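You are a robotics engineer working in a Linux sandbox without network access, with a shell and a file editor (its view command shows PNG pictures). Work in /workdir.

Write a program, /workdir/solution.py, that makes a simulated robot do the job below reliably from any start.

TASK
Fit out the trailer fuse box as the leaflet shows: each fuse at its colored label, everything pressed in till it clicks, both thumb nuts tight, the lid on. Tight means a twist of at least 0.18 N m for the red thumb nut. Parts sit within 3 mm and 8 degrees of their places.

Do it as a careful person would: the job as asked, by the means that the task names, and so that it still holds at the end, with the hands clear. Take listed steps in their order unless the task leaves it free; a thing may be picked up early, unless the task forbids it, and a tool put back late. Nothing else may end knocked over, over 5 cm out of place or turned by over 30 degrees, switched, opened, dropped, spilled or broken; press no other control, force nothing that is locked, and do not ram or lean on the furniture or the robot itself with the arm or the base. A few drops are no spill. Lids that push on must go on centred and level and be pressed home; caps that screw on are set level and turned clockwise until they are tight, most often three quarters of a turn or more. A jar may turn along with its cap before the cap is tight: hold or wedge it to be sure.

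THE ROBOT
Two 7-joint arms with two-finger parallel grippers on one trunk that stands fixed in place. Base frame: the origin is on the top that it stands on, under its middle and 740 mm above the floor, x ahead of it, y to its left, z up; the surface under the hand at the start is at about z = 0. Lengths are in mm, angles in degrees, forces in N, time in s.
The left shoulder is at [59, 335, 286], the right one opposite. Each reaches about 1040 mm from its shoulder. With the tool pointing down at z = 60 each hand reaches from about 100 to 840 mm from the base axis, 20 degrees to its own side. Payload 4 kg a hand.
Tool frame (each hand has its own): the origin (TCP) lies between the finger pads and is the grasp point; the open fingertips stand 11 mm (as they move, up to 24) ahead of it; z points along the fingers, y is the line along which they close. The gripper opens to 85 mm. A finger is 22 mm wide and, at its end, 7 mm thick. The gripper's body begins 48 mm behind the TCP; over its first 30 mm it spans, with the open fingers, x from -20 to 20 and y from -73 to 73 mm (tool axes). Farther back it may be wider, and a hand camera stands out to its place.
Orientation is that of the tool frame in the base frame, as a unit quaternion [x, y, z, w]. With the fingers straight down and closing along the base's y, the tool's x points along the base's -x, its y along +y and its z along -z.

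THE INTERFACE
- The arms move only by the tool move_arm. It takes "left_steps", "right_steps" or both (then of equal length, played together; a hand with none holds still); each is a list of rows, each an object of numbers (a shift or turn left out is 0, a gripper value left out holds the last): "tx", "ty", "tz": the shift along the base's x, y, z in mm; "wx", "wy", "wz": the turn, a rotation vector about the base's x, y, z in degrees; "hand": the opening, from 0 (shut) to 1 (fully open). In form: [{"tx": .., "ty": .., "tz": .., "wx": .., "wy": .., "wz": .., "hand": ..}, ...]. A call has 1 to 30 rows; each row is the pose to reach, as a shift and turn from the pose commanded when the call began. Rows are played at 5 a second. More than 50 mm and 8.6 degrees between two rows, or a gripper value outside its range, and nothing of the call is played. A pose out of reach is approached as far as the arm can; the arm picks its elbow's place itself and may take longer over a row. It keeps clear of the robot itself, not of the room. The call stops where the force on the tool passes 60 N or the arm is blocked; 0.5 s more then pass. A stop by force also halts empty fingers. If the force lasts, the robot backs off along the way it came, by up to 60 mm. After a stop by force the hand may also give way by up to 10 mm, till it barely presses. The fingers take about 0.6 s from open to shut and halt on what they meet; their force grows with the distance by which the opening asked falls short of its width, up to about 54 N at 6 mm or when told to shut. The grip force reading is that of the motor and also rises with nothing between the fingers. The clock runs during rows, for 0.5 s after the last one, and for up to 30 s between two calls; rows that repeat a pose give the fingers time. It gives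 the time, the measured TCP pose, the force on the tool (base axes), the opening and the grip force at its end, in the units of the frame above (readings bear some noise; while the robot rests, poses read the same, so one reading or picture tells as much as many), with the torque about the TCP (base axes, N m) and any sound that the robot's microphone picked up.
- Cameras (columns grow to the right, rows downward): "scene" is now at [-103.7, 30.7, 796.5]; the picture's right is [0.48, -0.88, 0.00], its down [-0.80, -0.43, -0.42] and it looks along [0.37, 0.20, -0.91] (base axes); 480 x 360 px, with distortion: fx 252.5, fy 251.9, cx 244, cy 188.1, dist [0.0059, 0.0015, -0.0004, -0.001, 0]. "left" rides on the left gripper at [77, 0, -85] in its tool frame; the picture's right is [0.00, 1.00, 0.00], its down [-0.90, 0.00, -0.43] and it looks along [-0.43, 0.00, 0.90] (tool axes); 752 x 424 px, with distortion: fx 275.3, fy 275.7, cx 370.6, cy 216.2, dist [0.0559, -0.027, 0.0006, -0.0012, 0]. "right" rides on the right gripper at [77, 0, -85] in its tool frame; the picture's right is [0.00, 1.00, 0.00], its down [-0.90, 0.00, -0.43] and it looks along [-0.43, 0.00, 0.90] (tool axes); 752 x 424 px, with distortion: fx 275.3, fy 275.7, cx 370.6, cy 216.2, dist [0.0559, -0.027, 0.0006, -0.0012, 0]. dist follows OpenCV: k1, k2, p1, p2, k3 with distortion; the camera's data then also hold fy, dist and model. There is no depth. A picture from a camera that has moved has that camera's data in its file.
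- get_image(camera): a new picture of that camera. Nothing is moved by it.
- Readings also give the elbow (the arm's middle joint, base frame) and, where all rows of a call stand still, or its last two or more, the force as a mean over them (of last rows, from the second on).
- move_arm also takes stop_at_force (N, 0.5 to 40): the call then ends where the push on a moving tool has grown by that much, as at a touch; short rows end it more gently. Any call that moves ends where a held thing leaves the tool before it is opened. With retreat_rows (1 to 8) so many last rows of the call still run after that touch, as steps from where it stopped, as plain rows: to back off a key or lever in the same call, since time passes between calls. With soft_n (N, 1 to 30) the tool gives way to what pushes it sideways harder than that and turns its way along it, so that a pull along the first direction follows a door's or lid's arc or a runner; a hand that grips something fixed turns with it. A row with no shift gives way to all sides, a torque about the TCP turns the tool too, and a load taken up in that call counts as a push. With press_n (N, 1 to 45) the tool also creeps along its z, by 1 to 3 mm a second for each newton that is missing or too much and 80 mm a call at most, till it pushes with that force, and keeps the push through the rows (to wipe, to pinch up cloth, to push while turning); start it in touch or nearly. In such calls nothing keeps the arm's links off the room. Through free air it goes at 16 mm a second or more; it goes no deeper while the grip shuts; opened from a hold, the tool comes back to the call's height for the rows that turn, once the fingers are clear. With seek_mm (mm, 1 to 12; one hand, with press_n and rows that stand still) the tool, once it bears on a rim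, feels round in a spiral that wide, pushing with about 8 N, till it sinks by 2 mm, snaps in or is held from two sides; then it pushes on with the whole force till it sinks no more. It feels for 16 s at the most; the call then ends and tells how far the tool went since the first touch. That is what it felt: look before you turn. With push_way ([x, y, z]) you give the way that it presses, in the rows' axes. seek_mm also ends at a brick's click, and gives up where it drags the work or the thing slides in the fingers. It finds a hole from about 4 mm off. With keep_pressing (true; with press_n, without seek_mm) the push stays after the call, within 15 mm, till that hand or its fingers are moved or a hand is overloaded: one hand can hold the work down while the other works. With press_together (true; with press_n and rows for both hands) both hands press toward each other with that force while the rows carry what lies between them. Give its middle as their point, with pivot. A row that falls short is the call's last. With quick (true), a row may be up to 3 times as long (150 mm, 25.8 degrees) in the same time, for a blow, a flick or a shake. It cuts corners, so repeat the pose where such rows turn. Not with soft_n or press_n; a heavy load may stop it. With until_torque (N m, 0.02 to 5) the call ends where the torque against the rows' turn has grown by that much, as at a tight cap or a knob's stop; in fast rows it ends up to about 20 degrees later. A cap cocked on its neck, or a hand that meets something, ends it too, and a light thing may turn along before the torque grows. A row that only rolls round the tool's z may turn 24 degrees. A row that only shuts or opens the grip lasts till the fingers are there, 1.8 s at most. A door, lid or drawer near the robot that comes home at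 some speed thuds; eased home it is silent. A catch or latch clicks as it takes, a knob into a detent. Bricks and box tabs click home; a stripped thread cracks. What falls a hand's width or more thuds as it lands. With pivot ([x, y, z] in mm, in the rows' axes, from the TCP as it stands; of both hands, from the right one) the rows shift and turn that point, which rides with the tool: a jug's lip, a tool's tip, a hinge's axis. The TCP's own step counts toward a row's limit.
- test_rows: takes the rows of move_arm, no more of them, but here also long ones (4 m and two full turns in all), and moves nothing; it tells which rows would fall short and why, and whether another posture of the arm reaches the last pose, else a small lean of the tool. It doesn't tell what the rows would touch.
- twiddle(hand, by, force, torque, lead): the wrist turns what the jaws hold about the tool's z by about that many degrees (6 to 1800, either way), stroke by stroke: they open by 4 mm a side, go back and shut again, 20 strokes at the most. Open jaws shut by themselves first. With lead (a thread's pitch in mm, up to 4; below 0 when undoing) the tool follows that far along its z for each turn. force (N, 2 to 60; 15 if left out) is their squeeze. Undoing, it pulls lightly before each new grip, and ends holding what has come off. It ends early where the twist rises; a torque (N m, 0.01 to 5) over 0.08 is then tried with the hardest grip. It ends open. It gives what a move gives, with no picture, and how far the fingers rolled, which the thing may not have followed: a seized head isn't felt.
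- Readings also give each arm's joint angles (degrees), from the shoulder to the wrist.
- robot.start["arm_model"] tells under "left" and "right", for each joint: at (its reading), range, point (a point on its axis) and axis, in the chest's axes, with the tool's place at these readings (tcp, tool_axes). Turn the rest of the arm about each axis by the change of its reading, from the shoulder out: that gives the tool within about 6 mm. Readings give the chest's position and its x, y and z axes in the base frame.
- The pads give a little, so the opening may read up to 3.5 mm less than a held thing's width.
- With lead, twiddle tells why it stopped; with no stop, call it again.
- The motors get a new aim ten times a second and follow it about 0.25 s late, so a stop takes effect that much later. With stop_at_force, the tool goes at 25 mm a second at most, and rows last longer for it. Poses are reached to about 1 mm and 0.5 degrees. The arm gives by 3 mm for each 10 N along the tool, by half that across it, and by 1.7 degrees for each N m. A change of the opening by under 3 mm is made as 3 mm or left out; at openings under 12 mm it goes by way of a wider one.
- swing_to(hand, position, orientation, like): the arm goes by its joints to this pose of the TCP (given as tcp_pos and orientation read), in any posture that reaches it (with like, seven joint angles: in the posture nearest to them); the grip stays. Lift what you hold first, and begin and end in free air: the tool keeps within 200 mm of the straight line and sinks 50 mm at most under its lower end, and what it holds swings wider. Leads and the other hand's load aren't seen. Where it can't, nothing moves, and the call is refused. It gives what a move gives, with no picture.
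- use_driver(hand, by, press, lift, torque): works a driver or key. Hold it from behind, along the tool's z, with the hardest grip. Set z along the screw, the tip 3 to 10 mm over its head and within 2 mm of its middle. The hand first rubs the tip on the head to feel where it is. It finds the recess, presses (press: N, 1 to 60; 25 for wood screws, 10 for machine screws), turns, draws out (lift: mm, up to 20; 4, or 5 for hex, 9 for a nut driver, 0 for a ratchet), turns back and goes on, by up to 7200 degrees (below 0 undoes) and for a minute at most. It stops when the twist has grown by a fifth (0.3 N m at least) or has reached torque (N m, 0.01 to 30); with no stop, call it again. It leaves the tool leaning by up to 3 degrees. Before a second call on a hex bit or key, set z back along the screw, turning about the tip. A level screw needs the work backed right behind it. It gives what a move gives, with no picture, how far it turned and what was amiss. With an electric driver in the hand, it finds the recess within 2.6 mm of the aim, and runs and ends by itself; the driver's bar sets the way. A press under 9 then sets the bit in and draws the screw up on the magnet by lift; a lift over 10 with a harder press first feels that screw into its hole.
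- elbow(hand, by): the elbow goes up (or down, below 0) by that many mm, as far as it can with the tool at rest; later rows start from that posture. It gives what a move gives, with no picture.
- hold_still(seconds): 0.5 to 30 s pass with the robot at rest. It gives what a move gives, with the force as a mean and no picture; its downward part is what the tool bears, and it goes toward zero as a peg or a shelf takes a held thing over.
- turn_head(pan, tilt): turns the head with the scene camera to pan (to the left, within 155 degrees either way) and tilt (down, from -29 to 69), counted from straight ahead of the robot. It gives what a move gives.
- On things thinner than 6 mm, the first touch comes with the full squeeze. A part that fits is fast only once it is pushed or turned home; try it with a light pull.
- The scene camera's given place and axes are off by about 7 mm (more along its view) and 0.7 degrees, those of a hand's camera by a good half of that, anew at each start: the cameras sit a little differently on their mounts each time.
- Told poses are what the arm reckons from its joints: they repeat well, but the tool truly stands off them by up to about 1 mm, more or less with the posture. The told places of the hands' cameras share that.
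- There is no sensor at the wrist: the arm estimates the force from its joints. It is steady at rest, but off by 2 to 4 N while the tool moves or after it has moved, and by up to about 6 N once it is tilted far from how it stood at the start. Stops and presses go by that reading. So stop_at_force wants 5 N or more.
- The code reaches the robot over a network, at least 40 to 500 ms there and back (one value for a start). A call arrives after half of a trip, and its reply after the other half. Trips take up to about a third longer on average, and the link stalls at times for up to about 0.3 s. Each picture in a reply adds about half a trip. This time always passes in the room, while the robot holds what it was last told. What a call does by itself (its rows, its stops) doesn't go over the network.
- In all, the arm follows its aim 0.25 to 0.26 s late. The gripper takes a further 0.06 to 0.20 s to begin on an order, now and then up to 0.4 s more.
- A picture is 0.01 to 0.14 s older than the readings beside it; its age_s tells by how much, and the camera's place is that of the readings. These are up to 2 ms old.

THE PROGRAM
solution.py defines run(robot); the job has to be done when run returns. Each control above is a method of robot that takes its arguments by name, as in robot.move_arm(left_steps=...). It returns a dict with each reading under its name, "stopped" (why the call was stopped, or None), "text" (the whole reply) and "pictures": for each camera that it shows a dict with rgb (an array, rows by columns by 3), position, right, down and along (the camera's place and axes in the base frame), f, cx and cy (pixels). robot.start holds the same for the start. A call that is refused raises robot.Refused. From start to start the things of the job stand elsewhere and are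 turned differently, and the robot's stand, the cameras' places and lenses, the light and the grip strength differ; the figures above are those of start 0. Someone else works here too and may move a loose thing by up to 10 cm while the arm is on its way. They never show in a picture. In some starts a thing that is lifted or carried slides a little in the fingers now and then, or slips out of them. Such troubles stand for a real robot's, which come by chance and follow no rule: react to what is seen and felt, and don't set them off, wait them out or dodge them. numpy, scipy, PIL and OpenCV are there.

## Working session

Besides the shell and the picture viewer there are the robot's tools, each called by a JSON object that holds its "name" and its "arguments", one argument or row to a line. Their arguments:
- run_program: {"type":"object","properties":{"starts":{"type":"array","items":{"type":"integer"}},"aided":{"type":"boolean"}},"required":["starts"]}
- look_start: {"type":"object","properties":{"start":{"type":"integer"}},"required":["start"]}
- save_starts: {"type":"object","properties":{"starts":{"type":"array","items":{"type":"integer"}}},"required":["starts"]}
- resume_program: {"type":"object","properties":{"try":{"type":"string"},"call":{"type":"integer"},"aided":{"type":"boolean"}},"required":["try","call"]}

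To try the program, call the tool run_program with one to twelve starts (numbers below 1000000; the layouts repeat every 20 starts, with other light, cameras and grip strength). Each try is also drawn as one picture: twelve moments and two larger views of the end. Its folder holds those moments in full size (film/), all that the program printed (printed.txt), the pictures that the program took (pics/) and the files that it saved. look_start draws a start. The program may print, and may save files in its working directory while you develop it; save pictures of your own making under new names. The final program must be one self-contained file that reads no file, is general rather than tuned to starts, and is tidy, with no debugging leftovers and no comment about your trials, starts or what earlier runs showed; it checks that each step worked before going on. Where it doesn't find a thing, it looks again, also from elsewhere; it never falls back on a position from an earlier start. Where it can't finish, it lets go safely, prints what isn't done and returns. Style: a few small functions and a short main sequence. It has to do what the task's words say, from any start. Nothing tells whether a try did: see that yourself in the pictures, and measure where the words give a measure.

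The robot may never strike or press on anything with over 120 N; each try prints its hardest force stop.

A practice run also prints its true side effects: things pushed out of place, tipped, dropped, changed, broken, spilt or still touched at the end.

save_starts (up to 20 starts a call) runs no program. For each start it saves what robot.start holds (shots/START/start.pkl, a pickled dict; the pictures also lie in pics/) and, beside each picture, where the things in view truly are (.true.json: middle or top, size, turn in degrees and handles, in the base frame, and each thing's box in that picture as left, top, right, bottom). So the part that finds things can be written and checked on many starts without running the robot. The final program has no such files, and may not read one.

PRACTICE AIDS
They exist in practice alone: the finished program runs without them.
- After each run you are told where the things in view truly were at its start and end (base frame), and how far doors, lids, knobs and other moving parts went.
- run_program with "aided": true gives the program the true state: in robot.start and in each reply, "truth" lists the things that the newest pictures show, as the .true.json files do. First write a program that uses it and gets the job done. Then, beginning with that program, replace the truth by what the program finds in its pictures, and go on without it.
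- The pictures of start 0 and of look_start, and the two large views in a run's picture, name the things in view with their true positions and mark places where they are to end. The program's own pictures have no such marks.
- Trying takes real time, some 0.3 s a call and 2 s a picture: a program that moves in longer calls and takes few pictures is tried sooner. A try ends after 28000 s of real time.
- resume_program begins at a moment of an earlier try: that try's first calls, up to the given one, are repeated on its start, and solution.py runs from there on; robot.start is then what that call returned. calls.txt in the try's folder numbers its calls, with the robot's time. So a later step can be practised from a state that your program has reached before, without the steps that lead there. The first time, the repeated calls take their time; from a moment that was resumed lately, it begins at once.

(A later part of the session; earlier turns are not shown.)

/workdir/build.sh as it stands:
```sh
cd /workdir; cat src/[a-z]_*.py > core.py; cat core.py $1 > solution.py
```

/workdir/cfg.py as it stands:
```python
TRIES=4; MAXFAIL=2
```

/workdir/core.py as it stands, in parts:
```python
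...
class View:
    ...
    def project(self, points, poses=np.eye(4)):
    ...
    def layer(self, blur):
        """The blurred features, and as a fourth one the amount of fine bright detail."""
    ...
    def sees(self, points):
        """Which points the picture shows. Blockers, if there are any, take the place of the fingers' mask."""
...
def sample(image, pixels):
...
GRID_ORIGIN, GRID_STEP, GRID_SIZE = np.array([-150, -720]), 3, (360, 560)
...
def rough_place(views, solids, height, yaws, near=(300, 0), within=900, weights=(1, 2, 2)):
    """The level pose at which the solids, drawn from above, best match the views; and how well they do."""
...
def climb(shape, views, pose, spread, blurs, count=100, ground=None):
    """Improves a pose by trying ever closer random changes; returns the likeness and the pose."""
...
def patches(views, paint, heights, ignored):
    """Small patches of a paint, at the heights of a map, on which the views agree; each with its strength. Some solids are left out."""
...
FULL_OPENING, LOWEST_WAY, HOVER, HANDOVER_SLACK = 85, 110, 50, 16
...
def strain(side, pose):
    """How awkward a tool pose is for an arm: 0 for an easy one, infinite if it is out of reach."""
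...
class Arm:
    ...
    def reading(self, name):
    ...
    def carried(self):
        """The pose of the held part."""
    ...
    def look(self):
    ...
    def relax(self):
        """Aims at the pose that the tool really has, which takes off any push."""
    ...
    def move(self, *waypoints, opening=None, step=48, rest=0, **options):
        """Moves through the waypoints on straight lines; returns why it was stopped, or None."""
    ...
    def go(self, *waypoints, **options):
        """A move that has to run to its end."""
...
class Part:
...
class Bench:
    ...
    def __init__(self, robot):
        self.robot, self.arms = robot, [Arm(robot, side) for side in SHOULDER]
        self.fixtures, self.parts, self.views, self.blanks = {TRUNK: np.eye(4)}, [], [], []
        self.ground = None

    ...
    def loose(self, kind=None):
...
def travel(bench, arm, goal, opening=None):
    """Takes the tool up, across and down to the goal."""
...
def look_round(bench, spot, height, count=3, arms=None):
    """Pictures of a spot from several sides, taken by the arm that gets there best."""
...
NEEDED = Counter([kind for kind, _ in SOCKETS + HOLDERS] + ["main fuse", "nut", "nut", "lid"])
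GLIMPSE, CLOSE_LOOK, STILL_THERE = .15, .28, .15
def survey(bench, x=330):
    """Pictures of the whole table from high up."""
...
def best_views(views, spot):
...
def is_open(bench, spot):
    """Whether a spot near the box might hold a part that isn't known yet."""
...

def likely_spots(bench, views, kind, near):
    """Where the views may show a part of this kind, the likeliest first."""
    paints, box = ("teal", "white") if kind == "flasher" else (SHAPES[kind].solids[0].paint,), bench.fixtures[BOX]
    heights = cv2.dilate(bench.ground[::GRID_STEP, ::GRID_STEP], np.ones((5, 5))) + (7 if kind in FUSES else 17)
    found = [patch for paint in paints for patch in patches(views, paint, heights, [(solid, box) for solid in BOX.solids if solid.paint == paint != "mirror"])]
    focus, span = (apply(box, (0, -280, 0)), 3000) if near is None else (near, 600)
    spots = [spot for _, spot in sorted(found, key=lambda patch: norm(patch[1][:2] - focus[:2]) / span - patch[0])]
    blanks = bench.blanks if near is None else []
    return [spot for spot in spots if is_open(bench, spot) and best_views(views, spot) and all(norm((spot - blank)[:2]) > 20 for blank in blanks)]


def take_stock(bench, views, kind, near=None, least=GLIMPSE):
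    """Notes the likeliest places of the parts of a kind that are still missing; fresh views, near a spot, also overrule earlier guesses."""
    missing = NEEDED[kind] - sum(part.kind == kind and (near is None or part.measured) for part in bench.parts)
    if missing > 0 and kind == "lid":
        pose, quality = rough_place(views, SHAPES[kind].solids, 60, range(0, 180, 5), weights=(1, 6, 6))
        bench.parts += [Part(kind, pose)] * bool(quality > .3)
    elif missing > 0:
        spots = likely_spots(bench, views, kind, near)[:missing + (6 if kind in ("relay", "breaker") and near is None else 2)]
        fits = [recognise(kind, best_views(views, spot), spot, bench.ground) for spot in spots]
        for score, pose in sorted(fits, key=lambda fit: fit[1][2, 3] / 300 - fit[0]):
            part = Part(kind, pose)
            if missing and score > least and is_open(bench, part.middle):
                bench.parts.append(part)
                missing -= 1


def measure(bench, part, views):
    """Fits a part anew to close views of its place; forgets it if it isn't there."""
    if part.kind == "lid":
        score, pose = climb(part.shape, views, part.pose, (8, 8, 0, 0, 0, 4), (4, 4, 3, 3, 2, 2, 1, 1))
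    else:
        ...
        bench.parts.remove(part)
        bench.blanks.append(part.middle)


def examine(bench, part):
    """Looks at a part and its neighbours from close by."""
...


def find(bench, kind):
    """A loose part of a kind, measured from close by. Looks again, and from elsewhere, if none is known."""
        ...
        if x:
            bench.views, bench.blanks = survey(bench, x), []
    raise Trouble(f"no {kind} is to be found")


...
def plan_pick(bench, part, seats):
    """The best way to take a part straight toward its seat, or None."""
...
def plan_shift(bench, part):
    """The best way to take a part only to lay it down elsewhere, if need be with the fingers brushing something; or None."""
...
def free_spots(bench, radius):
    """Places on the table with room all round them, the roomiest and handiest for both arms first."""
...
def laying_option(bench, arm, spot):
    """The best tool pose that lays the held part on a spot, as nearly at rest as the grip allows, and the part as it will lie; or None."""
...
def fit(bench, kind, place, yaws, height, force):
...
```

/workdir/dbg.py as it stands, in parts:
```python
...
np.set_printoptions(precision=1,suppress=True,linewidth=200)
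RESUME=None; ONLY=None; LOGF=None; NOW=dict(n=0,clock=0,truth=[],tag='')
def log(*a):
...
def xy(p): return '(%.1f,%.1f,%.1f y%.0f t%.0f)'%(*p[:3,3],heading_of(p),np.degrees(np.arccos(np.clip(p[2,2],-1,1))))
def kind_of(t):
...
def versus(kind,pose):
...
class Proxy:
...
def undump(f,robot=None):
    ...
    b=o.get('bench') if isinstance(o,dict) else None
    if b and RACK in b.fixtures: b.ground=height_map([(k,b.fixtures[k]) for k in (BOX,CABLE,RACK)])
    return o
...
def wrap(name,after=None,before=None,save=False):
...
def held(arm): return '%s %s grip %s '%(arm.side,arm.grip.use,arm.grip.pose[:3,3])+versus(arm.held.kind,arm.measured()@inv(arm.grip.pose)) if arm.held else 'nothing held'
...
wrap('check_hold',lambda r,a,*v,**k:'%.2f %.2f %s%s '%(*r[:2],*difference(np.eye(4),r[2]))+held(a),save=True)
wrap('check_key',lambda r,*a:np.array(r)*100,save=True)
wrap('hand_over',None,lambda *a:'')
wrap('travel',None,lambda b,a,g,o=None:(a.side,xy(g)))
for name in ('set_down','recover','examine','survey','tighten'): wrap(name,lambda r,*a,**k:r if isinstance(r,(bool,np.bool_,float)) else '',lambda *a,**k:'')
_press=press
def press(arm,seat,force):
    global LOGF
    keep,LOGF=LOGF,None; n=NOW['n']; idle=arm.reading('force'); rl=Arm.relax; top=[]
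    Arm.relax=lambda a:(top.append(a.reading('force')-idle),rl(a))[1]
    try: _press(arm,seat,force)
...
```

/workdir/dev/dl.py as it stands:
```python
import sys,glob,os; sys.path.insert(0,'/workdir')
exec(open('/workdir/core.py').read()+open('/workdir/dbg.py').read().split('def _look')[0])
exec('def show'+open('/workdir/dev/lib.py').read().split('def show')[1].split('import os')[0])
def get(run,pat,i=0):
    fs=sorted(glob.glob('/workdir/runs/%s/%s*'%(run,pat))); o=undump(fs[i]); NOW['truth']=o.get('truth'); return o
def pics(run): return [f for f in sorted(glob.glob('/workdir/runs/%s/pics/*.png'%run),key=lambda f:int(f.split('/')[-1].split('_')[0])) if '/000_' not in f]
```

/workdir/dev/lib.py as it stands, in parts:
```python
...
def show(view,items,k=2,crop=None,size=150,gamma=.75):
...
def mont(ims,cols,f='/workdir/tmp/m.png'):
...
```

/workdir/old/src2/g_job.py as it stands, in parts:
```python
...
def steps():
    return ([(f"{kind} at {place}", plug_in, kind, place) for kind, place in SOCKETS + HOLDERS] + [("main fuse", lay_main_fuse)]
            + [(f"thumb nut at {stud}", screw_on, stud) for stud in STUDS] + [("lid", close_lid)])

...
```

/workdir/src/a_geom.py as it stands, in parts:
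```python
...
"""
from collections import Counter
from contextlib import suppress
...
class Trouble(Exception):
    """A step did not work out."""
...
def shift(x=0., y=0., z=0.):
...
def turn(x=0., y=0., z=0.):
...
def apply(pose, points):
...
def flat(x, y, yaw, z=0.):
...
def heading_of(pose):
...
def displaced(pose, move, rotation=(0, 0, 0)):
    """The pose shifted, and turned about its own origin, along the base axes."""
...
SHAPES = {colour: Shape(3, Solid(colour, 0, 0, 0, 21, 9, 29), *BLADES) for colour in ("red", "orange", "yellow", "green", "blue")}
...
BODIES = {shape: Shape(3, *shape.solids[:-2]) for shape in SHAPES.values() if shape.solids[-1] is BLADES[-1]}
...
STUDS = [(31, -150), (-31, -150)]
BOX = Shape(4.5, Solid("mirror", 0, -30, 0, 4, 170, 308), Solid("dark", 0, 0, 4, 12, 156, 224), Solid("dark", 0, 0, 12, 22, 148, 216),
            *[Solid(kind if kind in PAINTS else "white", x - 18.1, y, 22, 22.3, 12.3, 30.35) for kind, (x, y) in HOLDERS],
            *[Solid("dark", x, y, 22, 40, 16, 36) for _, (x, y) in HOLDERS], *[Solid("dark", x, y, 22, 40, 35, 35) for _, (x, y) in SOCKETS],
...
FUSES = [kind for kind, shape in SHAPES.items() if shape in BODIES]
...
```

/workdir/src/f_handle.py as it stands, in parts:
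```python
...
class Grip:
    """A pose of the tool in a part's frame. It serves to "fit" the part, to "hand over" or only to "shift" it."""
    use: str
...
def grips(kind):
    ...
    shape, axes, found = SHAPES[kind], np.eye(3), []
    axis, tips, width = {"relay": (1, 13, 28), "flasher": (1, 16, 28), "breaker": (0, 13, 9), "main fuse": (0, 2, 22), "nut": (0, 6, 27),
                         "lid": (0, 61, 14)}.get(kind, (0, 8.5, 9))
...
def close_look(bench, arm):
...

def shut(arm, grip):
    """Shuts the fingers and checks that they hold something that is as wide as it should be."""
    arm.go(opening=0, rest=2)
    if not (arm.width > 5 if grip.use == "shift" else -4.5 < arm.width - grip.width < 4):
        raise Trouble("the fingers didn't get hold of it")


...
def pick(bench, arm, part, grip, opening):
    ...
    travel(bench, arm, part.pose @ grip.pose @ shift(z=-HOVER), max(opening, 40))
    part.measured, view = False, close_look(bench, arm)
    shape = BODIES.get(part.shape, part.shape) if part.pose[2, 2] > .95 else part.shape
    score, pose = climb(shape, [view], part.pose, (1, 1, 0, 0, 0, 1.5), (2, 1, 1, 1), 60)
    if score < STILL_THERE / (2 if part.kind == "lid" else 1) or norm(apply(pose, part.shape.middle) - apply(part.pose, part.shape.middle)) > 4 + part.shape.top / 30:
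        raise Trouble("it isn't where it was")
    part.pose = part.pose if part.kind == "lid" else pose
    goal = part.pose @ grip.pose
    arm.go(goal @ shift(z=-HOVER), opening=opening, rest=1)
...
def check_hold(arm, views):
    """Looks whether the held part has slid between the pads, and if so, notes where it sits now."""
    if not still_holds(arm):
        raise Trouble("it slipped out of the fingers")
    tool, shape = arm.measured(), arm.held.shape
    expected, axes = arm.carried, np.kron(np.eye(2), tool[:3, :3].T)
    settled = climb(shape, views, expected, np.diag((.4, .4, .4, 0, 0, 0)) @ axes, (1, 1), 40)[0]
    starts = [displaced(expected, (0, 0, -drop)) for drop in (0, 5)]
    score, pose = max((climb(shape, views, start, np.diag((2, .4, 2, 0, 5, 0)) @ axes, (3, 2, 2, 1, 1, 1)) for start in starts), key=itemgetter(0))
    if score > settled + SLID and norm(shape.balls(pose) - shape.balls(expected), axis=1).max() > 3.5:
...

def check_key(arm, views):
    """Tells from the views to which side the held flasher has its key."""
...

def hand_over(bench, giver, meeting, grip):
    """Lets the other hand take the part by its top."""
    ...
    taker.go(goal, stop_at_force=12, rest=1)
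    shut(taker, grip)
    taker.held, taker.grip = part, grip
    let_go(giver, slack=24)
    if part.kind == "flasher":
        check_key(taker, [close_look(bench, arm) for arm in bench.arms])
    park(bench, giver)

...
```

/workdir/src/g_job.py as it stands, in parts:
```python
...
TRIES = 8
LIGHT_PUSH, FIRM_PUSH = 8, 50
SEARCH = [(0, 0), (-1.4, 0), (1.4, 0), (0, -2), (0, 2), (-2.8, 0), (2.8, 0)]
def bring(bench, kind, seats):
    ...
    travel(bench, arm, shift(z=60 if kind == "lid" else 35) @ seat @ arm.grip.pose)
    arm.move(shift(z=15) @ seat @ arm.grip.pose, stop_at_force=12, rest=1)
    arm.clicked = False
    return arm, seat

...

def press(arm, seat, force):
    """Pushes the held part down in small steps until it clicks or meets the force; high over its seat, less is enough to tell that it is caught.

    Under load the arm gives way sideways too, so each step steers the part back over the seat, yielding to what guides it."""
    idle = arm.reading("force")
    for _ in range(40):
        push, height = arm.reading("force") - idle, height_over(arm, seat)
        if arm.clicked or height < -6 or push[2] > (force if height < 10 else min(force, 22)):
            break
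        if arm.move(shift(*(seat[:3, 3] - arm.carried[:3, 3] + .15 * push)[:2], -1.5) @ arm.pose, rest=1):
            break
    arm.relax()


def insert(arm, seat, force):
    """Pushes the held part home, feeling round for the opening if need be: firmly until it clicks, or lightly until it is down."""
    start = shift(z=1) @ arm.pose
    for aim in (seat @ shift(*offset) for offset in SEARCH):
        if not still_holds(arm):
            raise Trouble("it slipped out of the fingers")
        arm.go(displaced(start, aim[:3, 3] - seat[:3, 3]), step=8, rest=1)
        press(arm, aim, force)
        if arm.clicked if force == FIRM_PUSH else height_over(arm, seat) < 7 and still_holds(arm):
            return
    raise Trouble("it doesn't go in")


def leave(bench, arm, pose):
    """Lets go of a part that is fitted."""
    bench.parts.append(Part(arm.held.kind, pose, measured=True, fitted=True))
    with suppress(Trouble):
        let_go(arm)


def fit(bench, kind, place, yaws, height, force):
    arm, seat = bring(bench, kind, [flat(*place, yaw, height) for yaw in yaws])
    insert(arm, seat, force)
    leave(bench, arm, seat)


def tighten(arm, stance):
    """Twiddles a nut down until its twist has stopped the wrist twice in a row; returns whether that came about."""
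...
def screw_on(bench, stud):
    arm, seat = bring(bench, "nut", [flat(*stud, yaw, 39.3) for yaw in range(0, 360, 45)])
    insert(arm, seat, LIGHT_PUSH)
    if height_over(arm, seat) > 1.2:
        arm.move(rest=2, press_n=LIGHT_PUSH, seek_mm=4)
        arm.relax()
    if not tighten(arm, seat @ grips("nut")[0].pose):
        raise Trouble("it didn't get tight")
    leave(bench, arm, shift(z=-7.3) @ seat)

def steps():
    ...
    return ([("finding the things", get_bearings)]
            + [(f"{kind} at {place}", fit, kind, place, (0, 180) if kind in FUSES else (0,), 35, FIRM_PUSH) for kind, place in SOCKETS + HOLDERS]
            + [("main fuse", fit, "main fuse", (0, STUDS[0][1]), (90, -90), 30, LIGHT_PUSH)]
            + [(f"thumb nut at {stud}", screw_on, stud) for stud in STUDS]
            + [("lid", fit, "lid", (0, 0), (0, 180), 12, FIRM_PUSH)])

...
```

```bash
cd /workdir && ./lg 021_start7 1 1 | cut -c1-150; python - <<'E'
p='src/f_handle.py'; s=open(p).read()
def rep(a,b):
    global s
    assert s.count(a)==1,a
    s=s.replace(a,b)
rep('''It serves to "fit" the part, to "hand over" or only to "shift" it."""''','''It serves to "fit" the part, to "hand over", to "push" it home or only to "shift" it."""''')
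rep('"nut": (0, 6, 27)','"nut": (0, 6, 26.2)')
rep('''def shut(arm, grip):
    """Shuts the fingers and checks that they hold something that is as wide as it should be."""
    arm.go(opening=0, rest=2)
    if not (arm.width > 5 if grip.use == "shift" else -4.5 < arm.width - grip.width < 4):
        raise Trouble("the fingers didn't get hold of it")
''','''def confirm(bench, arm, part):
    """Checks with one picture that a part is where it is thought to be; returns its exact pose."""
    shape = BODIES.get(part.shape, part.shape) if part.pose[2, 2] > .95 else part.shape
    score, pose = climb(shape, [close_look(bench, arm)], part.pose, (1, 1, 0, 0, 0, 1.5), (2, 1, 1, 1), 60)
    if score < STILL_THERE / (2 if part.kind == "lid" else 1) or norm(apply(pose, shape.middle) - apply(part.pose, shape.middle)) > 4 + shape.top / 30:
        raise Trouble("it isn't where it should be")
    return part.pose if part.kind == "lid" else pose


def shut(arm, grip):
    """Shuts the fingers and returns the grip that they got: one that is somewhat off its width serves only to shift the part."""
    arm.go(opening=0, rest=2)
    misfit = abs(arm.width - grip.width)
    if not still_holds(arm) or misfit > 4.5 and grip.use != "shift":
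        raise Trouble("the fingers didn't get hold of it")
    return grip if misfit < 1.7 else replace(grip, use="shift")
''')
rep('''    part.measured, view = False, close_look(bench, arm)
    shape = BODIES.get(part.shape, part.shape) if part.pose[2, 2] > .95 else part.shape
    score, pose = climb(shape, [view], part.pose, (1, 1, 0, 0, 0, 1.5), (2, 1, 1, 1), 60)
    if score < STILL_THERE / (2 if part.kind == "lid" else 1) or norm(apply(pose, part.shape.middle) - apply(part.pose, part.shape.middle)) > 4 + part.shape.top / 30:
        raise Trouble("it isn't where it was")
    part.pose = part.pose if part.kind == "lid" else pose
''','''    part.measured = False
    part.pose = confirm(bench, arm, part)
''')
rep('''    shut(arm, grip)
    actual =''','''    grip = shut(arm, grip)
    actual =''')
a=s.index('def check_key'); b=s.index('def hand_over')
s=s[:a]+'''def check_roll(arm):
    """Notes how far the round flasher has rolled between the pads, by the lower edge of its base against the dark socket."""
    view, rolls = arm.look(), [flat(x, 0, roll) for x, roll in product(np.arange(-6, 6.1, .5), range(-35, 36))]
    front = 14 * np.sign((inv(arm.carried) @ view.pose)[0, 3])
    edge, brightness = view.project(np.linspace((front, -13, 0), (front, 13, 0), 14), arm.carried @ rolls), view.layer(.7)[..., 0]
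    contrast = (sample(brightness, edge + (0, 1)) - sample(brightness, edge - (0, 1))).mean(1)
    arm.grip = replace(arm.grip, pose=turn(z=-heading_of(rolls[contrast.argmax()])) @ arm.grip.pose)


'''+s[b:]
rep('''    shut(taker, grip)
    taker.held, taker.grip = part, grip
    let_go(giver, slack=24)
    if part.kind == "flasher":
        check_key(taker, [close_look(bench, arm) for arm in bench.arms])
''','''    taker.held, taker.grip = part, shut(taker, grip)
    let_go(giver, slack=24)
''')
open(p,'w').write(s)

p='src/g_job.py'; s=open(p).read()
rep('LIGHT_PUSH, FIRM_PUSH = 8, 50','LIGHT_PUSH, FIRM_PUSH = 8, 52')
rep('''    arm.move(shift(z=15) @ seat @ arm.grip.pose, stop_at_force=12, rest=1)
    arm.clicked = False
''','''    if not still_holds(arm):
        raise Trouble("it slipped out of the fingers")
    if kind == "flasher":
        check_roll(arm)
    arm.move(shift(z=15) @ seat @ arm.grip.pose, stop_at_force=12, rest=1)
    arm.clicked = False
''')
a=s.index('def press('); b=s.index('def tighten')
s=s[:a]+'''def press(arm, seat, force):
    """Pushes down in small steps until the part clicks or meets the force; high over its seat, less is enough to tell that it is caught.

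    Under load the arm gives way sideways too, so each step steers the part back over its aim. The aim follows what guides the part."""
    idle, aim = arm.reading("force"), seat[:3, 3]
    for _ in range(50):
        push, height = arm.reading("force") - idle, height_over(arm, seat)
        if arm.clicked or height < -6 or push[2] > (force if height < 10 else min(force, 22)):
            break
        aim = aim + .1 * (push - push.clip(-3, 3))
        if arm.move(shift(*(aim - arm.carried[:3, 3] + .15 * push)[:2], -1.5) @ arm.pose, rest=1):
            break
    arm.relax()


def insert(arm, seat, force):
    """Pushes the held part toward its seat, feeling round for the opening, until it clicks, is nearly down or won't come up again."""
    start = shift(z=1) @ arm.pose
    for aim in (seat @ shift(*offset) for offset in SEARCH):
        arm.move(displaced(start, aim[:3, 3] - seat[:3, 3]), step=8, rest=1)
        if not still_holds(arm) or height_over(arm, seat) < 8:
            return arm.relax()
        press(arm, aim, force)
        if arm.clicked or height_over(arm, seat) < (2 if force == FIRM_PUSH else 7):
            return
    raise Trouble("it doesn't go in")


def push_home(bench, arm, seat):
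    """Lets go of a part that sticks short of its click and pushes on its top, beside a breaker's button; takes it again if that is no good."""
    part, grip = arm.held, min(grips(arm.held.kind), key=lambda grip: (grip.use != "fit", norm(grip.pose[:3, :3] - arm.grip.pose[:3, :3])))
    pushes = make_grips("push", (0, 1, 0), (0, 0, -1), (0, 0, part.shape.top - 3 * (part.kind == "breaker")), 14)
    let_go(arm)
    arm.grip = min(pushes, key=lambda push: strain(arm.side, seat @ push.pose))
    with suppress(Trouble):
        travel(bench, arm, shift(z=15) @ seat @ arm.grip.pose, arm.grip.width)
        press(arm, seat, FIRM_PUSH)
    if not arm.clicked:
        travel(bench, arm, shift(z=HOVER) @ seat @ grip.pose, grip.width + 10)
        arm.move(shift(z=2) @ seat @ grip.pose, stop_at_force=12)
        arm.held, arm.grip = part, grip
        raise Trouble("it doesn't click")


def leave(bench, arm, part):
    """Lets go of a part that is in its place."""
    bench.parts.append(part)
    with suppress(Trouble):
        let_go(arm)


def plug_in(bench, kind, place, height=35):
    arm, seat = bring(bench, kind, [flat(*place, yaw, height) for yaw in ((0,) if kind in ("relay", "flasher") else (0, 180))])
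    insert(arm, seat, FIRM_PUSH)
    if not arm.clicked:
        push_home(bench, arm, seat)
    leave(bench, arm, Part(kind, seat, measured=True, fitted=True))


def lay_main_fuse(bench):
    arm, seat = bring(bench, "main fuse", [flat(0, STUDS[0][1], yaw, 30) for yaw in (90, -90)])
    insert(arm, seat, LIGHT_PUSH)
    if not still_holds(arm):
        raise Trouble("it slipped out of the fingers")
    part = Part("main fuse", seat)
    leave(bench, arm, part)
    confirm(bench, arm, part)
    part.measured = part.fitted = True


'''+s[b:]
rep('''    insert(arm, seat, LIGHT_PUSH)
    if height_over(arm, seat) > 1.2:''','''    insert(arm, seat, LIGHT_PUSH)
    if not still_holds(arm):
        raise Trouble("it slipped out of the fingers")
    if height_over(arm, seat) > 1.2:''')
rep('''    leave(bench, arm, shift(z=-7.3) @ seat)''','''    leave(bench, arm, Part("nut", shift(z=-7.3) @ seat, measured=True, fitted=True))''')
rep('''fit, kind, place, (0, 180) if kind in FUSES else (0,), 35, FIRM_PUSH) for''','''plug_in, kind, place) for''')
rep('''[("main fuse", fit, "main fuse", (0, STUDS[0][1]), (90, -90), 30, LIGHT_PUSH)]''','''[("main fuse", lay_main_fuse)]''')
rep('''[("lid", fit, "lid", (0, 0), (0, 180), 12, FIRM_PUSH)]''','''[("lid", plug_in, "lid", (0, 0), 12)]''')
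open(p,'w').write(s)

p='dbg.py'; s=open(p).read()
rep("wrap('check_key',lambda r,*a:np.array(r)*100,save=True)","wrap('check_roll',lambda r,a:held(a),save=True)\nwrap('confirm',lambda r,b,a,p:xy(r),save=False)")
rep("('set_down','recover','examine','survey','tighten')","('set_down','recover','examine','survey','tighten','push_home')")
open(p,'w').write(s)
E
sed -i 's/> set_down\\|/> set_down\\|> push_home\\|/' lg; sh build.sh "dbg.py cfg.py"; python -c "import solution"; for a in "4 10" "11 1" "3 1" "8 1" "2 8" "3 7" "4 0" "8 7"; do set -- $a; echo $1 $(grep "^STEP $2 " runs/021_start$1/log.txt); done
```

```text
STEP 1 flasher at (47, 26) call 112 clock 295.6 cpu 46
 < measure ('flasher', True, 'est [540 -91 14] y-102 t90 | err [-0.7 0.5 0. ] true y-12.0 t91')
 < plan_pick ('right', 'hand over', (47.0), '(533.5,-89.9,29.0 y-12 t180)')
 < pick right hand over grip [-1.5 -15.3 2.6] est [540 -92 64] y-102 t90 | err [-1.1 -0.2 -0.7] true y-28.0 t90
 < check_hold 0.29 0.29 [0.1 2.2 -0.5][5.3 -0. -0. ] right hand over grip [-1.5 -15.3 2.6] est [410 15 145] y-0 t45 | err [-0. -0.6 -0.
 < check_key [11.6 11.7 13.3 12.2]
 > set_down 
 < plan_pick ('left', 'fit', 44, '(191.3,0.7,50.3 y30 t180)')
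 < measure ('flasher', True, 'est [191 2 22] y-149 t0 | err [-0.5 0.7 -0.5] true y120.0 t0')
 < plan_pick ('left', 'fit', 44, '(190.2,0.9,50.3 y-149 t180)')
 < pick left fit grip [0.1 -0. 39. ] est [192 2 71] y-149 t0 | err [0. 0.7 -0.7] true y120.0 t1
 < peek left fit grip [0.1 -0. 39. ] est [395 296 59] y-0 t0 | err [-0.5 0. -0.7] true y-91.0 t1 seat y-0
 < press #194 n17 True [0.2 -0.5 -0.1] F [-1.1 -2.4 20.4] 
4 STEP 10 orange at (-47, 40) call 605 clock 1056.7 cpu 65
11 STEP 1 flasher at (47, 26) call 140 clock 398.4 cpu 55
3 STEP 1 flasher at (47, 26) call 173 clock 332.9 cpu 47
8 STEP 1 flasher at (47, 26) call 114 clock 336.1 cpu 48
2 STEP 8 blue at (-6, -80) call 490 clock 941.1 cpu 76
3 STEP 7 orange at (-6, -40) call 777 clock 1556.6 cpu 88
4 STEP 0 relay at (47, 78) call 57 clock 168.4 cpu 39
8 STEP 7 orange at (-6, -40) call 1357 clock 2409.0 cpu 83
```

```bash
cd /workdir && python - <<'E'
p='dbg.py'; s=open(p).read()
s=s.replace('''    global LOGF
    LOGF=open('log.txt','w',buffering=1); robot=Proxy(robot); t0=time.process_time(); first=-1
''','''    global LOGF,RESUME,ONLY
    LOGF=open('log.txt','w',buffering=1); robot=Proxy(robot); t0=time.process_time(); first=-1
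    if RESUME and '*' in RESUME:
        hit=[(os.path.dirname(f),int(l.split()[1])) for f in glob.glob('/workdir/runs/'+RESUME+'/log.txt') for l in open(f) if l.startswith('STEP') and abs(float(l.split()[-3])-robot.start['clock'])<.06]
        RESUME='%s/ck_%02d.pk'%hit[0]; log('RESUME',RESUME)
        if isinstance(ONLY,int): ONLY=list(range(hit[0][1],hit[0][1]+ONLY))
''')
open(p,'w').write(s)
E
echo "TRIES=4; MAXFAIL=2; RESUME='021_*'; ONLY=1" > cfg.py; sh build.sh "dbg.py cfg.py"; python -c "import solution"
```

```text
(no output)
```

{"name": "resume_program", "arguments": {
  "try": "021_start11",
  "call": 140,
  "aided": true
}}

```text
start 11: the program ran to its end; ended at 522 s after 62 calls; force stops 0; side effects: none; picture: runs/022_start11/film.png
truly, at the start (base frame, mm): main fuse middle [307.0, -10.0, 29.0], turned 0.0 degrees; green blade fuse middle [360.0, -116.0, 27.0], turned -90.0 degrees; yellow blade fuse middle [605.0, 2.0, 5.0], turned 42.0 degrees; circuit breaker middle [405.0, -162.0, 32.0], turned -90.0 degrees; orange blade fuse middle [360.0, 22.0, 27.0], turned -90.0 degrees; blue blade fuse middle [405.0, -24.0, 27.0], turned -90.0 degrees; red blade fuse middle [360.0, -24.0, 27.0], turned -90.0 degrees; orange blade fuse middle [396.0, 91.0, 9.0], turned 89.0 degrees; yellow blade fuse middle [360.0, -70.0, 27.0], turned -90.0 degrees; green blade fuse middle [405.0, -116.0, 27.0], turned -90.0 degrees; circuit breaker middle [360.0, -162.0, 32.0], turned -90.0 degrees; plug-in relay middle [290.0, 145.0, 19.0], turned 90.0 degrees; turn signal flasher middle [339.0, -239.0, 14.0], turned 173.0 degrees; plug-in relay middle [452.0, 213.0, 14.0], turned -156.0 degrees; plug-in relay middle [462.0, -219.0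, 14.0], turned -51.0 degrees; red thumb nut middle [307.0, -100.0, 32.0], turned -90.0 degrees
truly, at the end (base frame, mm): main fuse middle [307.0, -10.0, 29.0], turned 0.0 degrees; green blade fuse middle [360.0, -116.0, 27.0], turned -90.0 degrees; yellow blade fuse middle [605.0, 2.0, 5.0], turned 42.0 degrees; circuit breaker middle [405.0, -162.0, 32.0], turned -90.0 degrees; orange blade fuse middle [360.0, 22.0, 27.0], turned -90.0 degrees; blue blade fuse middle [405.0, -24.0, 27.0], turned -90.0 degrees; red blade fuse middle [360.0, -24.0, 27.0], turned -90.0 degrees; orange blade fuse middle [396.0, 91.0, 9.0], turned 89.0 degrees; yellow blade fuse middle [360.0, -70.0, 27.0], turned -90.0 degrees; green blade fuse middle [405.0, -116.0, 27.0], turned -90.0 degrees; circuit breaker middle [360.0, -162.0, 32.0], turned -90.0 degrees; plug-in relay middle [290.0, 145.0, 19.0], turned 90.0 degrees; turn signal flasher middle [396.0, 296.0, 45.0], turned -90.0 degrees; plug-in relay middle [396.0, 348.0, 43.0], turned -90.0 degrees; plug-in relay middle [462.0, -219.0, 14.0], turned -51.0 degrees; red thumb nut middle [307.0, -100.0, 32.0], turned -90.0 degrees
```

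```bash
cd /workdir && W=160 ./lg 022_start11 1 1
```

```text
STEP 1 flasher at (47, 26) call 140 clock 398.4 cpu 0
 < measure ('flasher', True, 'est [338 -240 14] y83 t90 | err [-1. -0.5 -0. ] true y173.0 t91')
 < plan_pick ('right', 'hand over', (46.5), '(345.0,-240.4,29.0 y-7 t180)')
 < pick right hand over grip [-1.3 -14.9 2.5] est [338 -239 65] y83 t90 | err [-1. -0.2 -0.2] true y173.0 t91
 < check_hold 0.30 0.30 [-0.1 -0.9 -0.7][-2.3 -0. -0. ] right hand over grip [-1.3 -14.9 2.5] est [410 15 144] y0 t45 | err [0. 0.2 0.1] true y-90.0 t45
 < check_roll left fit grip [0. 0. 38.3] est [396 297 79] y-11 t0 | err [-0.3 -0.2 -1. ] true y-102.0 t1
 < peek left fit grip [0. 0. 38.3] est [396 297 59] y0 t0 | err [-0.3 0.5 -1.1] true y-90.0 t0 seat y0
 < press #198 n20 True [-0.8 -0.1 -0.7] F [-3.1 -0.2 27.5] 
```

{"name": "resume_program", "arguments": {
  "try": "021_start3",
  "call": 173,
  "aided": true
}}

```text
start 3: the program ran to its end; ended at 1341 s after 292 calls; force stops 0; side effects: none; picture: runs/023_start3/film.png
truly, at the start (base frame, mm): main fuse middle [307.0, -10.0, 29.0], turned 0.0 degrees; green blade fuse middle [360.0, -116.0, 27.0], turned -90.0 degrees; yellow blade fuse middle [405.0, -70.0, 27.0], turned -90.0 degrees; circuit breaker middle [405.0, -162.0, 32.0], turned -90.0 degrees; orange blade fuse middle [389.0, 77.0, 7.0], turned 43.0 degrees; blue blade fuse middle [462.0, -45.0, 20.0], turned 90.0 degrees; red blade fuse middle [360.0, -24.0, 27.0], turned -90.0 degrees; orange blade fuse middle [487.0, 141.0, 5.0], turned 67.0 degrees; yellow blade fuse middle [360.0, -70.0, 27.0], turned -90.0 degrees; green blade fuse middle [640.0, -43.0, 5.0], turned 15.0 degrees; circuit breaker middle [360.0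, -162.0, 32.0], turned -90.0 degrees; plug-in relay middle [254.0, -66.0, 14.0], turned 66.0 degrees; turn signal flasher middle [214.0, 47.0, 14.0], turned 115.0 degrees; plug-in relay middle [397.0, -243.0, 14.0], turned -29.0 degrees; plug-in relay middle [303.0, 89.0, 18.0], turned -93.0 degrees; red thumb nut middle [307.0, -100.0, 32.0], turned -90.0 degrees
truly, at the end (base frame, mm): main fuse middle [307.0, -10.0, 29.0], turned 0.0 degrees; green blade fuse middle [360.0, -116.0, 27.0], turned -90.0 degrees; yellow blade fuse middle [405.0, -70.0, 27.0], turned -90.0 degrees; circuit breaker middle [405.0, -162.0, 32.0], turned -90.0 degrees; orange blade fuse middle [389.0, 77.0, 7.0], turned 43.0 degrees; blue blade fuse middle [462.0, -45.0, 20.0], turned 90.0 degrees; red blade fuse middle [360.0, -24.0, 27.0], turned -90.0 degrees; orange blade fuse middle [487.0, 141.0, 5.0], turned 67.0 degrees; yellow blade fuse middle [360.0, -70.0, 27.0], turned -90.0 degrees; green blade fuse middle [640.0, -43.0, 5.0], turned 15.0 degrees; circuit breaker middle [360.0, -162.0, 32.0], turned -90.0 degrees; plug-in relay middle [254.0, -66.0, 14.0], turned 66.0 degrees; turn signal flasher middle [163.0, 65.0, 15.0], turned 118.0 degrees; plug-in relay middle [395.0, 348.0, 43.0], turned -90.0 degrees; plug-in relay middle [303.0, 89.0, 18.0], turned -93.0 degrees; red thumb nut middle [307.0, -100.0, 32.0], turned -90.0 degrees
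flasher at (47, 26): stopped in row 1 (right hand): the held thing left the tool; the commanded pose is now the measured one
flasher at (47, 26): no flasher is to be found
flasher at (47, 26): no flasher is to be found
flasher at (47, 26): no flasher is to be found
Not done: flasher at (47, 26)
```

{"name": "resume_program", "arguments": {
  "try": "021_start4",
  "call": 605,
  "aided": true
}}

```text
start 4: the program crashed; ended at 1063 s after 0 calls; force stops 0; side effects: none; picture: runs/024_start4/film.png
truly, at the start (base frame, mm): main fuse middle [206.0, -21.0, 29.0], turned -2.0 degrees; green blade fuse middle [255.0, -129.0, 27.0], turned -92.0 degrees; yellow blade fuse middle [301.0, -85.0, 27.0], turned -92.0 degrees; circuit breaker middle [298.0, -177.0, 32.0], turned -92.0 degrees; orange blade fuse middle [260.0, 9.0, 27.0], turned -92.0 degrees; blue blade fuse middle [303.0, -39.0, 27.0], turned -92.0 degrees; red blade fuse middle [258.0, -37.0, 27.0], turned -92.0 degrees; orange blade fuse middle [250.0, 87.0, 9.0], turned -58.0 degrees; yellow blade fuse middle [256.0, -83.0, 27.0], turned -92.0 degrees; green blade fuse middle [299.0, -131.0, 27.0], turned -92.0 degrees; circuit breaker middle [253.0, -175.0, 32.0], turned -92.0 degrees; plug-in relay middle [437.0, -171.0, 14.0], turned 174.0 degrees; turn signal flasher middle [338.0, 69.0, 14.0], turned 180.0 degrees; plug-in relay middle [118.0, 51.0, 14.0], turned 119.0 degrees; plug-in relay middle [126.0, 101.0, 14.0], turned 75.0 degrees; red thumb nut middle [202.0, -111.0, 32.0], turned -92.0 degrees
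truly, at the end (base frame, mm): main fuse middle [206.0, -21.0, 29.0], turned -2.0 degrees; green blade fuse middle [244.0, 351.0, 43.0], turned -90.0 degrees; yellow blade fuse middle [301.0, -85.0, 27.0], turned -92.0 degrees; circuit breaker middle [297.0, -177.0, 32.0], turned -92.0 degrees; orange blade fuse middle [244.0, 231.0, 42.0], turned -90.0 degrees; blue blade fuse middle [244.0, 190.0, 40.0], turned -90.0 degrees; red blade fuse middle [203.0, 350.0, 40.0], turned -90.0 degrees; orange blade fuse middle [250.0, 87.0, 9.0], turned -58.0 degrees; yellow blade fuse middle [244.0, 311.0, 44.0], turned -90.0 degrees; green blade fuse middle [299.0, -131.0, 27.0], turned -92.0 degrees; circuit breaker middle [244.0, 270.0, 45.0], turned -90.0 degrees; plug-in relay middle [295.0, 192.0, 43.0], turned -90.0 degrees; turn signal flasher middle [296.0, 296.0, 45.0], turned -90.0 degrees; plug-in relay middle [295.0, 244.0, 43.0], turned -90.0 degrees; plug-in relay middle [296.0, 349.0, 43.0], turned -90.0 degrees; red thumb nut middle [202.0, -111.0, 32.0], turned -92.0 degrees
Traceback (most recent call last):
  File "solution.py", line 1526, in run
    RESUME='%s/ck_%02d.pk'%hit[0]; log('RESUME',RESUME)
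                           ~~~^^^
IndexError: list index out of range
```

```bash
cd /workdir; W=160 ./lg 023_start3 1 1; W=160 ./lg 024_start4 10 10
```

```text
STEP 1 flasher at (47, 26) call 173 clock 332.9 cpu 0
 < measure ('flasher', True, 'est [214 47 14] y24 t90 | err [-0.1 -0.2 0. ] true y115.0 t91')
 < plan_pick ('right', 'hand over', (46.5), '(216.7,40.3,29.0 y114 t180)')
 < pick right hand over grip [-1.3 -15. 2.2] est [213 47 65] y26 t90 | err [13.1 -23.1 36.7] true y121.0 t124
 #192 378s move_ r n2 -> [216.1 40.4 80.1] F [-1. 1.3 -0.2] w 0.0 STOP the held thing left the tool
 ! travel stopped in row 1 (right hand): the held thing left the tool
 ! hand_over stopped in row 1 (right hand): the held thing left the tool
 > survey 
 > survey 
 > survey 
 > survey 
 > survey 
 > survey 
 > survey 
 > survey 
 > survey 
```

```bash
cd /workdir && grep "recognise\|take_stock" runs/023_start3/log.txt | sed 's/  */ /g' | uniq | head -24; ls runs/023_start3/a_*; cat > dev/t30.py <<'E'
from dl import *
o=get('023_start3','a_*take_stock',2); b=o['bench']; _,views,kind,*rest=o['args']
t=[t for t in o['truth'] if kind_of(t)=='flasher'][0]; print(t['centre'],t.get('tilt'),len(views))
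heights = cv2.dilate(b.ground[::GRID_STEP, ::GRID_STEP], np.ones((5, 5))) + 17
for paint in('teal','white'):
    f=patches(views,paint,heights,[]); print(paint,[(round(float(s),2),p) for s,p in f if norm(p-t['centre'])<50])
mont([show(v,[],k=3,crop=np.array(t['centre']),size=200) for v in views],4)
print([ (v.sees(np.array([t['centre']]))[0],round(norm(v.pose[:3,3]-t['centre']))) for v in views])
E
cd dev; python t30.py
```

```text
 < recognise ('flasher', '0.37', '(218.8,38.5,14.0 y24 t90)')
 < take_stock ('flasher', ['(218.8,38.5,14.0 y24 t90)'])
 < recognise ('flasher', '-0.09', '(310.8,-110.4,35.6 y5 t75)')
 < recognise ('flasher', '0.01', '(299.0,-9.4,53.0 y-176 t180)')
 < recognise ('flasher', '-0.07', '(370.2,26.2,53.4 y-92 t167)')
 < take_stock ('flasher', [])
 < recognise ('flasher', '-0.13', '(355.1,-98.4,36.0 y-4 t90)')
 < recognise ('flasher', '-0.03', '(309.3,-15.7,53.0 y-1 t180)')
 < recognise ('flasher', '0.04', '(339.1,108.3,36.4 y87 t156)')
 < take_stock ('flasher', [])
 < recognise ('flasher', '-0.13', '(355.1,-98.4,36.0 y-4 t90)')
 < recognise ('flasher', '-0.03', '(309.3,-15.7,53.0 y-1 t180)')
 < recognise ('flasher', '0.04', '(339.1,108.3,36.4 y87 t156)')
 < take_stock ('flasher', [])
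 < recognise ('flasher', '-0.13', '(355.1,-98.4,36.0 y-4 t90)')
 < recognise ('flasher', '-0.03', '(309.3,-15.7,53.0 y-1 t180)')
 < recognise ('flasher', '0.04', '(339.1,108.3,36.4 y87 t156)')
 < take_stock ('flasher', [])
 < recognise ('flasher', '-0.13', '(355.1,-98.4,36.0 y-4 t90)')
 < recognise ('flasher', '-0.03', '(309.3,-15.7,53.0 y-1 t180)')
 < recognise ('flasher', '0.04', '(339.1,108.3,36.4 y87 t156)')
 < take_stock ('flasher', [])
 < recognise ('flasher', '-0.10', '(338.7,-111.4,36.0 y73 t90)')
 < recognise ('flasher', '0.06', '(345.9,113.0,35.0 y83 t180)')
runs/023_start3/a_0184_measure.pk
runs/023_start3/a_0184_plan_pick.pk
runs/023_start3/a_0184_take_stock.pk
runs/023_start3/a_0207_take_stock.pk
runs/023_start3/a_0235_take_stock.pk
runs/023_start3/a_0263_take_stock.pk
runs/023_start3/a_0291_take_stock.pk
runs/023_start3/a_0293_take_stock.pk
runs/023_start3/a_0321_take_stock.pk
runs/023_start3/a_0349_take_stock.pk
runs/023_start3/a_0377_take_stock.pk
runs/023_start3/a_0379_take_stock.pk
runs/023_start3/a_0407_take_stock.pk
runs/023_start3/a_0435_take_stock.pk
runs/023_start3/a_0463_take_stock.pk
[163.0, 65.0, 15.0] 98 8
teal [(0.34, array([174.,  72.,  17.]))]
white [(0.13, array([156.,  60.,  17.]))]
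[(np.False_, 495), (np.True_, 558), (np.True_, 759), (np.False_, 646), (np.True_, 474), (np.True_, 501), (np.True_, 661), (np.False_, 566)]
```

View /workdir/tmp/m.png

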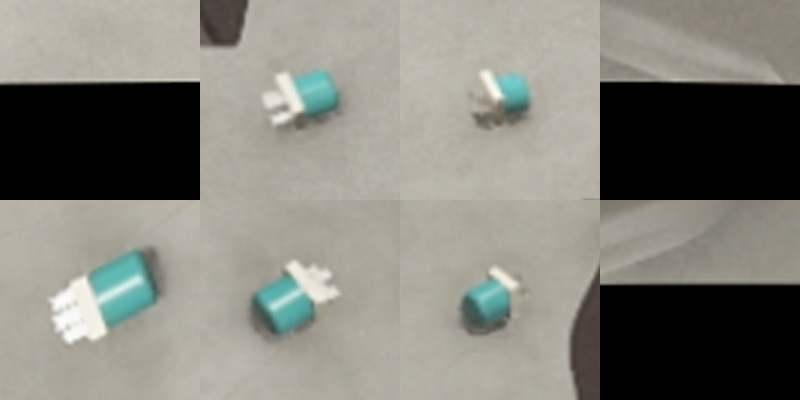

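```bash
cd /workdir && python - <<'E'
def rep(a,b):
    global s
    assert s.count(a)==1,a
    s=s.replace(a,b)
p='src/e_find.py'; s=open(p).read()
a=s.index('def likely_spots'); b=s.index('def measure(')
s=s[:a]+'''def likely_spots(bench, views, kind, near):
    """Where the views may show a part of this kind, the likeliest first. A flasher that stands on its head shows white only."""
    paints, box = {"teal": 1, "white": .25} if kind == "flasher" else {SHAPES[kind].solids[0].paint: 1}, bench.fixtures[BOX]
    heights = cv2.dilate(bench.ground[::GRID_STEP, ::GRID_STEP], np.ones((5, 5))) + (7 if kind in FUSES else 17)
    focus, span, blanks = (apply(box, (0, -280, 0)), 3000, bench.blanks[kind]) if near is None else (near, 600, [])
    rated = [(norm((spot - focus)[:2]) / span - weight * strength, spot) for paint, weight in paints.items()
             for strength, spot in patches(views, paint, heights, [(solid, box) for solid in BOX.solids if solid.paint == paint != "mirror"])]
    return [spot for _, spot in sorted(rated, key=itemgetter(0))
            if is_open(bench, spot) and best_views(views, spot) and all(norm((spot - blank)[:2]) > 20 for blank in blanks)]


def take_stock(bench, views, kind, near=None, least=GLIMPSE):
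    """Notes the likeliest places of the parts of a kind that are still missing; fresh views, near a spot, also overrule earlier guesses."""
    missing = NEEDED[kind] - sum(part.kind == kind and (near is None or part.measured) for part in bench.parts)
    if missing > 0 and kind == "lid":
        pose, quality = rough_place(views, SHAPES[kind].solids, 60, range(0, 180, 5), weights=(1, 6, 6))
        bench.parts += [Part(kind, pose)] * bool(quality > .3)
    elif missing > 0:
        spots = likely_spots(bench, views, kind, near)[:missing + (6 if kind in ("relay", "breaker") and near is None else 2)]
        fits = [(*recognise(kind, best_views(views, spot), spot, bench.ground), spot) for spot in spots]
        for score, pose, spot in sorted(fits, key=lambda fit: fit[1][2, 3] / 300 - fit[0]):
            part = Part(kind, pose)
            if missing and score > least and is_open(bench, part.middle):
                bench.parts.append(part)
                missing -= 1
            elif missing and near is None:
                bench.blanks[kind].append(spot)


'''+s[b:]
rep('bench.blanks.append(part.middle)','bench.blanks[part.kind].append(part.middle)')
a=s.index('def examine'); b=s.index('def find(')
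s=s[:a]+'''def measure_around(bench, spot, views):
    for part in bench.loose():
        if not part.measured and norm(part.middle - spot) < 70:
            measure(bench, part, views)


def examine(bench, part):
    """Looks at a part and its neighbours from close by, and there also for more of its kind."""
    spot = part.middle
    views = look_round(bench, spot, 175 if part.kind == "lid" else 112)
    measure_around(bench, spot, views)
    take_stock(bench, views, part.kind, spot, CLOSE_LOOK)
    measure_around(bench, spot, views)


'''+s[b:]
rep('''            bench.views, bench.blanks = survey(bench, x), []''','''            bench.views, bench.blanks = survey(bench, x), defaultdict(list)''')
open(p,'w').write(s)
p='src/f_handle.py'; s=open(p).read()
rep('bench.blanks.append(part.middle)','bench.blanks[part.kind].append(part.middle)')
open(p,'w').write(s)
p='src/d_bench.py'; s=open(p).read()
rep('{TRUNK: np.eye(4)}, [], [], []','{TRUNK: np.eye(4)}, [], [], defaultdict(list)')
open(p,'w').write(s)
p='src/a_geom.py'; s=open(p).read()
rep('import Counter','import Counter, defaultdict')
open(p,'w').write(s)
p='dbg.py'; s=open(p).read()
rep("    if b and RACK in","    if b and isinstance(b.blanks,list): b.blanks=defaultdict(list,{k:list(b.blanks) for k in SHAPES})\n    if b and RACK in")
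rep("abs(float(l.split()[-3])-robot.start['clock'])<.06]","abs(float(l.split()[-3])-robot.start['clock'])<TOL and (not STEP0 or int(l.split()[1])==STEP0)]")
rep("RESUME=None;","TOL=.06; STEP0=None; RESUME=None;")
open(p,'w').write(s)
E
sh build.sh "dbg.py cfg.py"; cat > dev/t30.py <<'E'
from dl import *
import core
_r=recognise
def recognise(*a,**k):
    r=_r(*a,**k); print('   rec %.2f'%r[0],xy(r[1])); return r
for run,i in (('023_start3',2),('021_start3',4)):
    o=get(run,'a_*take_stock',i); b=o['bench']; _,views,kind,*rest=o['args']; b.blanks.clear()
    print(run,kind,len(views),[(t['centre'],t.get('tilt')) for t in o['truth'] if kind_of(t)=='flasher'])
    for k in range(4):
        take_stock(b,views,kind)
        if b.loose(kind): print(k,versus(kind,b.loose(kind)[0].pose)); break
part=b.loose(kind)[0] if b.loose(kind) else None
part.pose=shift(201,69,31)@turn(z=20)@turn(y=180)
seats=[flat(47,26,0,35)]
print(plan_pick(b,part,seats)); r=plan_shift(b,part); print(r[0].side,r[1].width,r[2],xy(part.pose@r[1].pose),r[1].pose[:3,3])
arm=r[0]; arm.held,arm.grip=part,r[1]; b.parts.remove(part); arm.reply=dict(arm.reply); arm.reply[arm.side+'_gripper_width']=r[1].width
for spot in free_spots(b,50)[:40:4]:
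    o=laying_option(b,arm,spot); print(spot,o and (xy(o[0]),xy(o[1].pose),bool(plan_pick(b,o[1],seats))))
E
cd dev; python t30.py
```

```text
023_start3 flasher 8 [([163.0, 65.0, 15.0], 98)]
0 est [164  65  15] y-7 t102 | err [ 1.3 -0.3  0.3] true y118.0 t98
021_start3 flasher 8 [([201.0, 69.0, 22.0], 180)]Traceback (most recent call last):
  File "/workdir/dev/t30.py", line 13, in <module>
    part.pose=shift(201,69,31)@turn(z=20)@turn(y=180)
    ^^^^^^^^^
AttributeError: 'NoneType' object has no attribute 'pose' and no __dict__ for setting new attributes
```

```bash
cd /workdir && cat > dev/t37.py <<'E'
from dl import *
o=get('021_start3','a_*take_stock',4); b=o['bench']; _,views,kind,*rest=o['args']; c=np.array([201,69,22.])
heights = cv2.dilate(b.ground[::GRID_STEP, ::GRID_STEP], np.ones((5, 5))) + 17
for paint in('teal','white'):
  for h in (0,10):
    f=patches(views,paint,heights+h,[]); print(paint,h,len(f),[(round(float(s),2),p) for s,p in f if norm(p-c)<50])
r=recognise('flasher',best_views(views,c),c,b.ground); print(r[0],xy(r[1]))
mont([show(v,[],k=3,crop=c,size=200) for v in views if v.sees(c[None])[0]],6)
E
cd dev; python t37.py
```

```text
teal 0 0 []
teal 10 0 []
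white 0 76 [(0.15, array([201.,  72.,  17.]))]
white 10 74 [(0.17, array([204.,  72.,  27.]))]
0.39404482271157665 (202.2,70.3,31.0 y78 t180)
```

View /workdir/tmp/m.png

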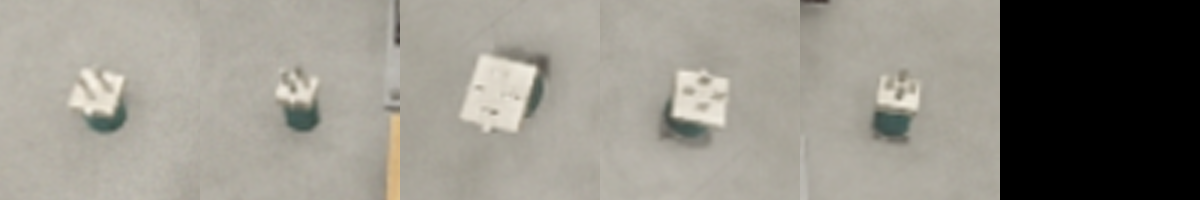

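```bash
cd /workdir && cat > dev/t37.py <<'E'
from dl import *
o=get('021_start3','a_*take_stock',4); b=o['bench']; _,views,kind,*rest=o['args']; c=np.array([201,69,22.]); b.blanks.clear()
sp=likely_spots(b,views,'flasher',None); print(len(sp),[i for i,s in enumerate(sp) if norm(s-c)<15]); print([s.astype(int).tolist() for s in sp])
print(xy(b.fixtures[BOX]),xy(b.fixtures[RACK]))
sp=likely_spots(b,views,'flasher',np.array([216,40,0])); print(len(sp),[i for i,s in enumerate(sp) if norm(s-c)<15])
E
cd dev; python t37.py
```

```text
47 [18]
[[309, -12, 39], [390, -45, 39], [342, -111, 39], [351, 129, 21], [387, -120, 39], [342, -48, 39], [390, 24, 39], [294, -69, 39], [390, 42, 39], [348, 21, 39], [312, 33, 39], [351, 48, 39], [378, 75, 17], [312, 66, 17], [390, 93, 21], [372, 177, 39], [540, 75, 17], [531, 147, 17], [201, 72, 17], [315, 183, 57], [384, -177, 39], [303, 249, 57], [369, 318, 39], [369, 363, 39], [300, 285, 57], [312, 327, 57], [375, 258, 39], [582, 33, 17], [534, 219, 17], [372, 282, 39], [345, 285, 57], [309, 363, 57], [537, 300, 17], [543, 387, 17], [852, 21, 17], [816, 33, 17], [861, 273, 17], [753, 324, 17], [879, 306, 17], [726, 483, 17], [834, 237, 17], [864, 159, 17], [675, 477, 17], [-21, 423, 17], [750, 483, 17], [-21, 456, 17], [822, 393, 17]]
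(350.5,269.3,0.0 y-0 t0) (385.0,-70.0,0.0 y-0 t0)
47 [0]
```

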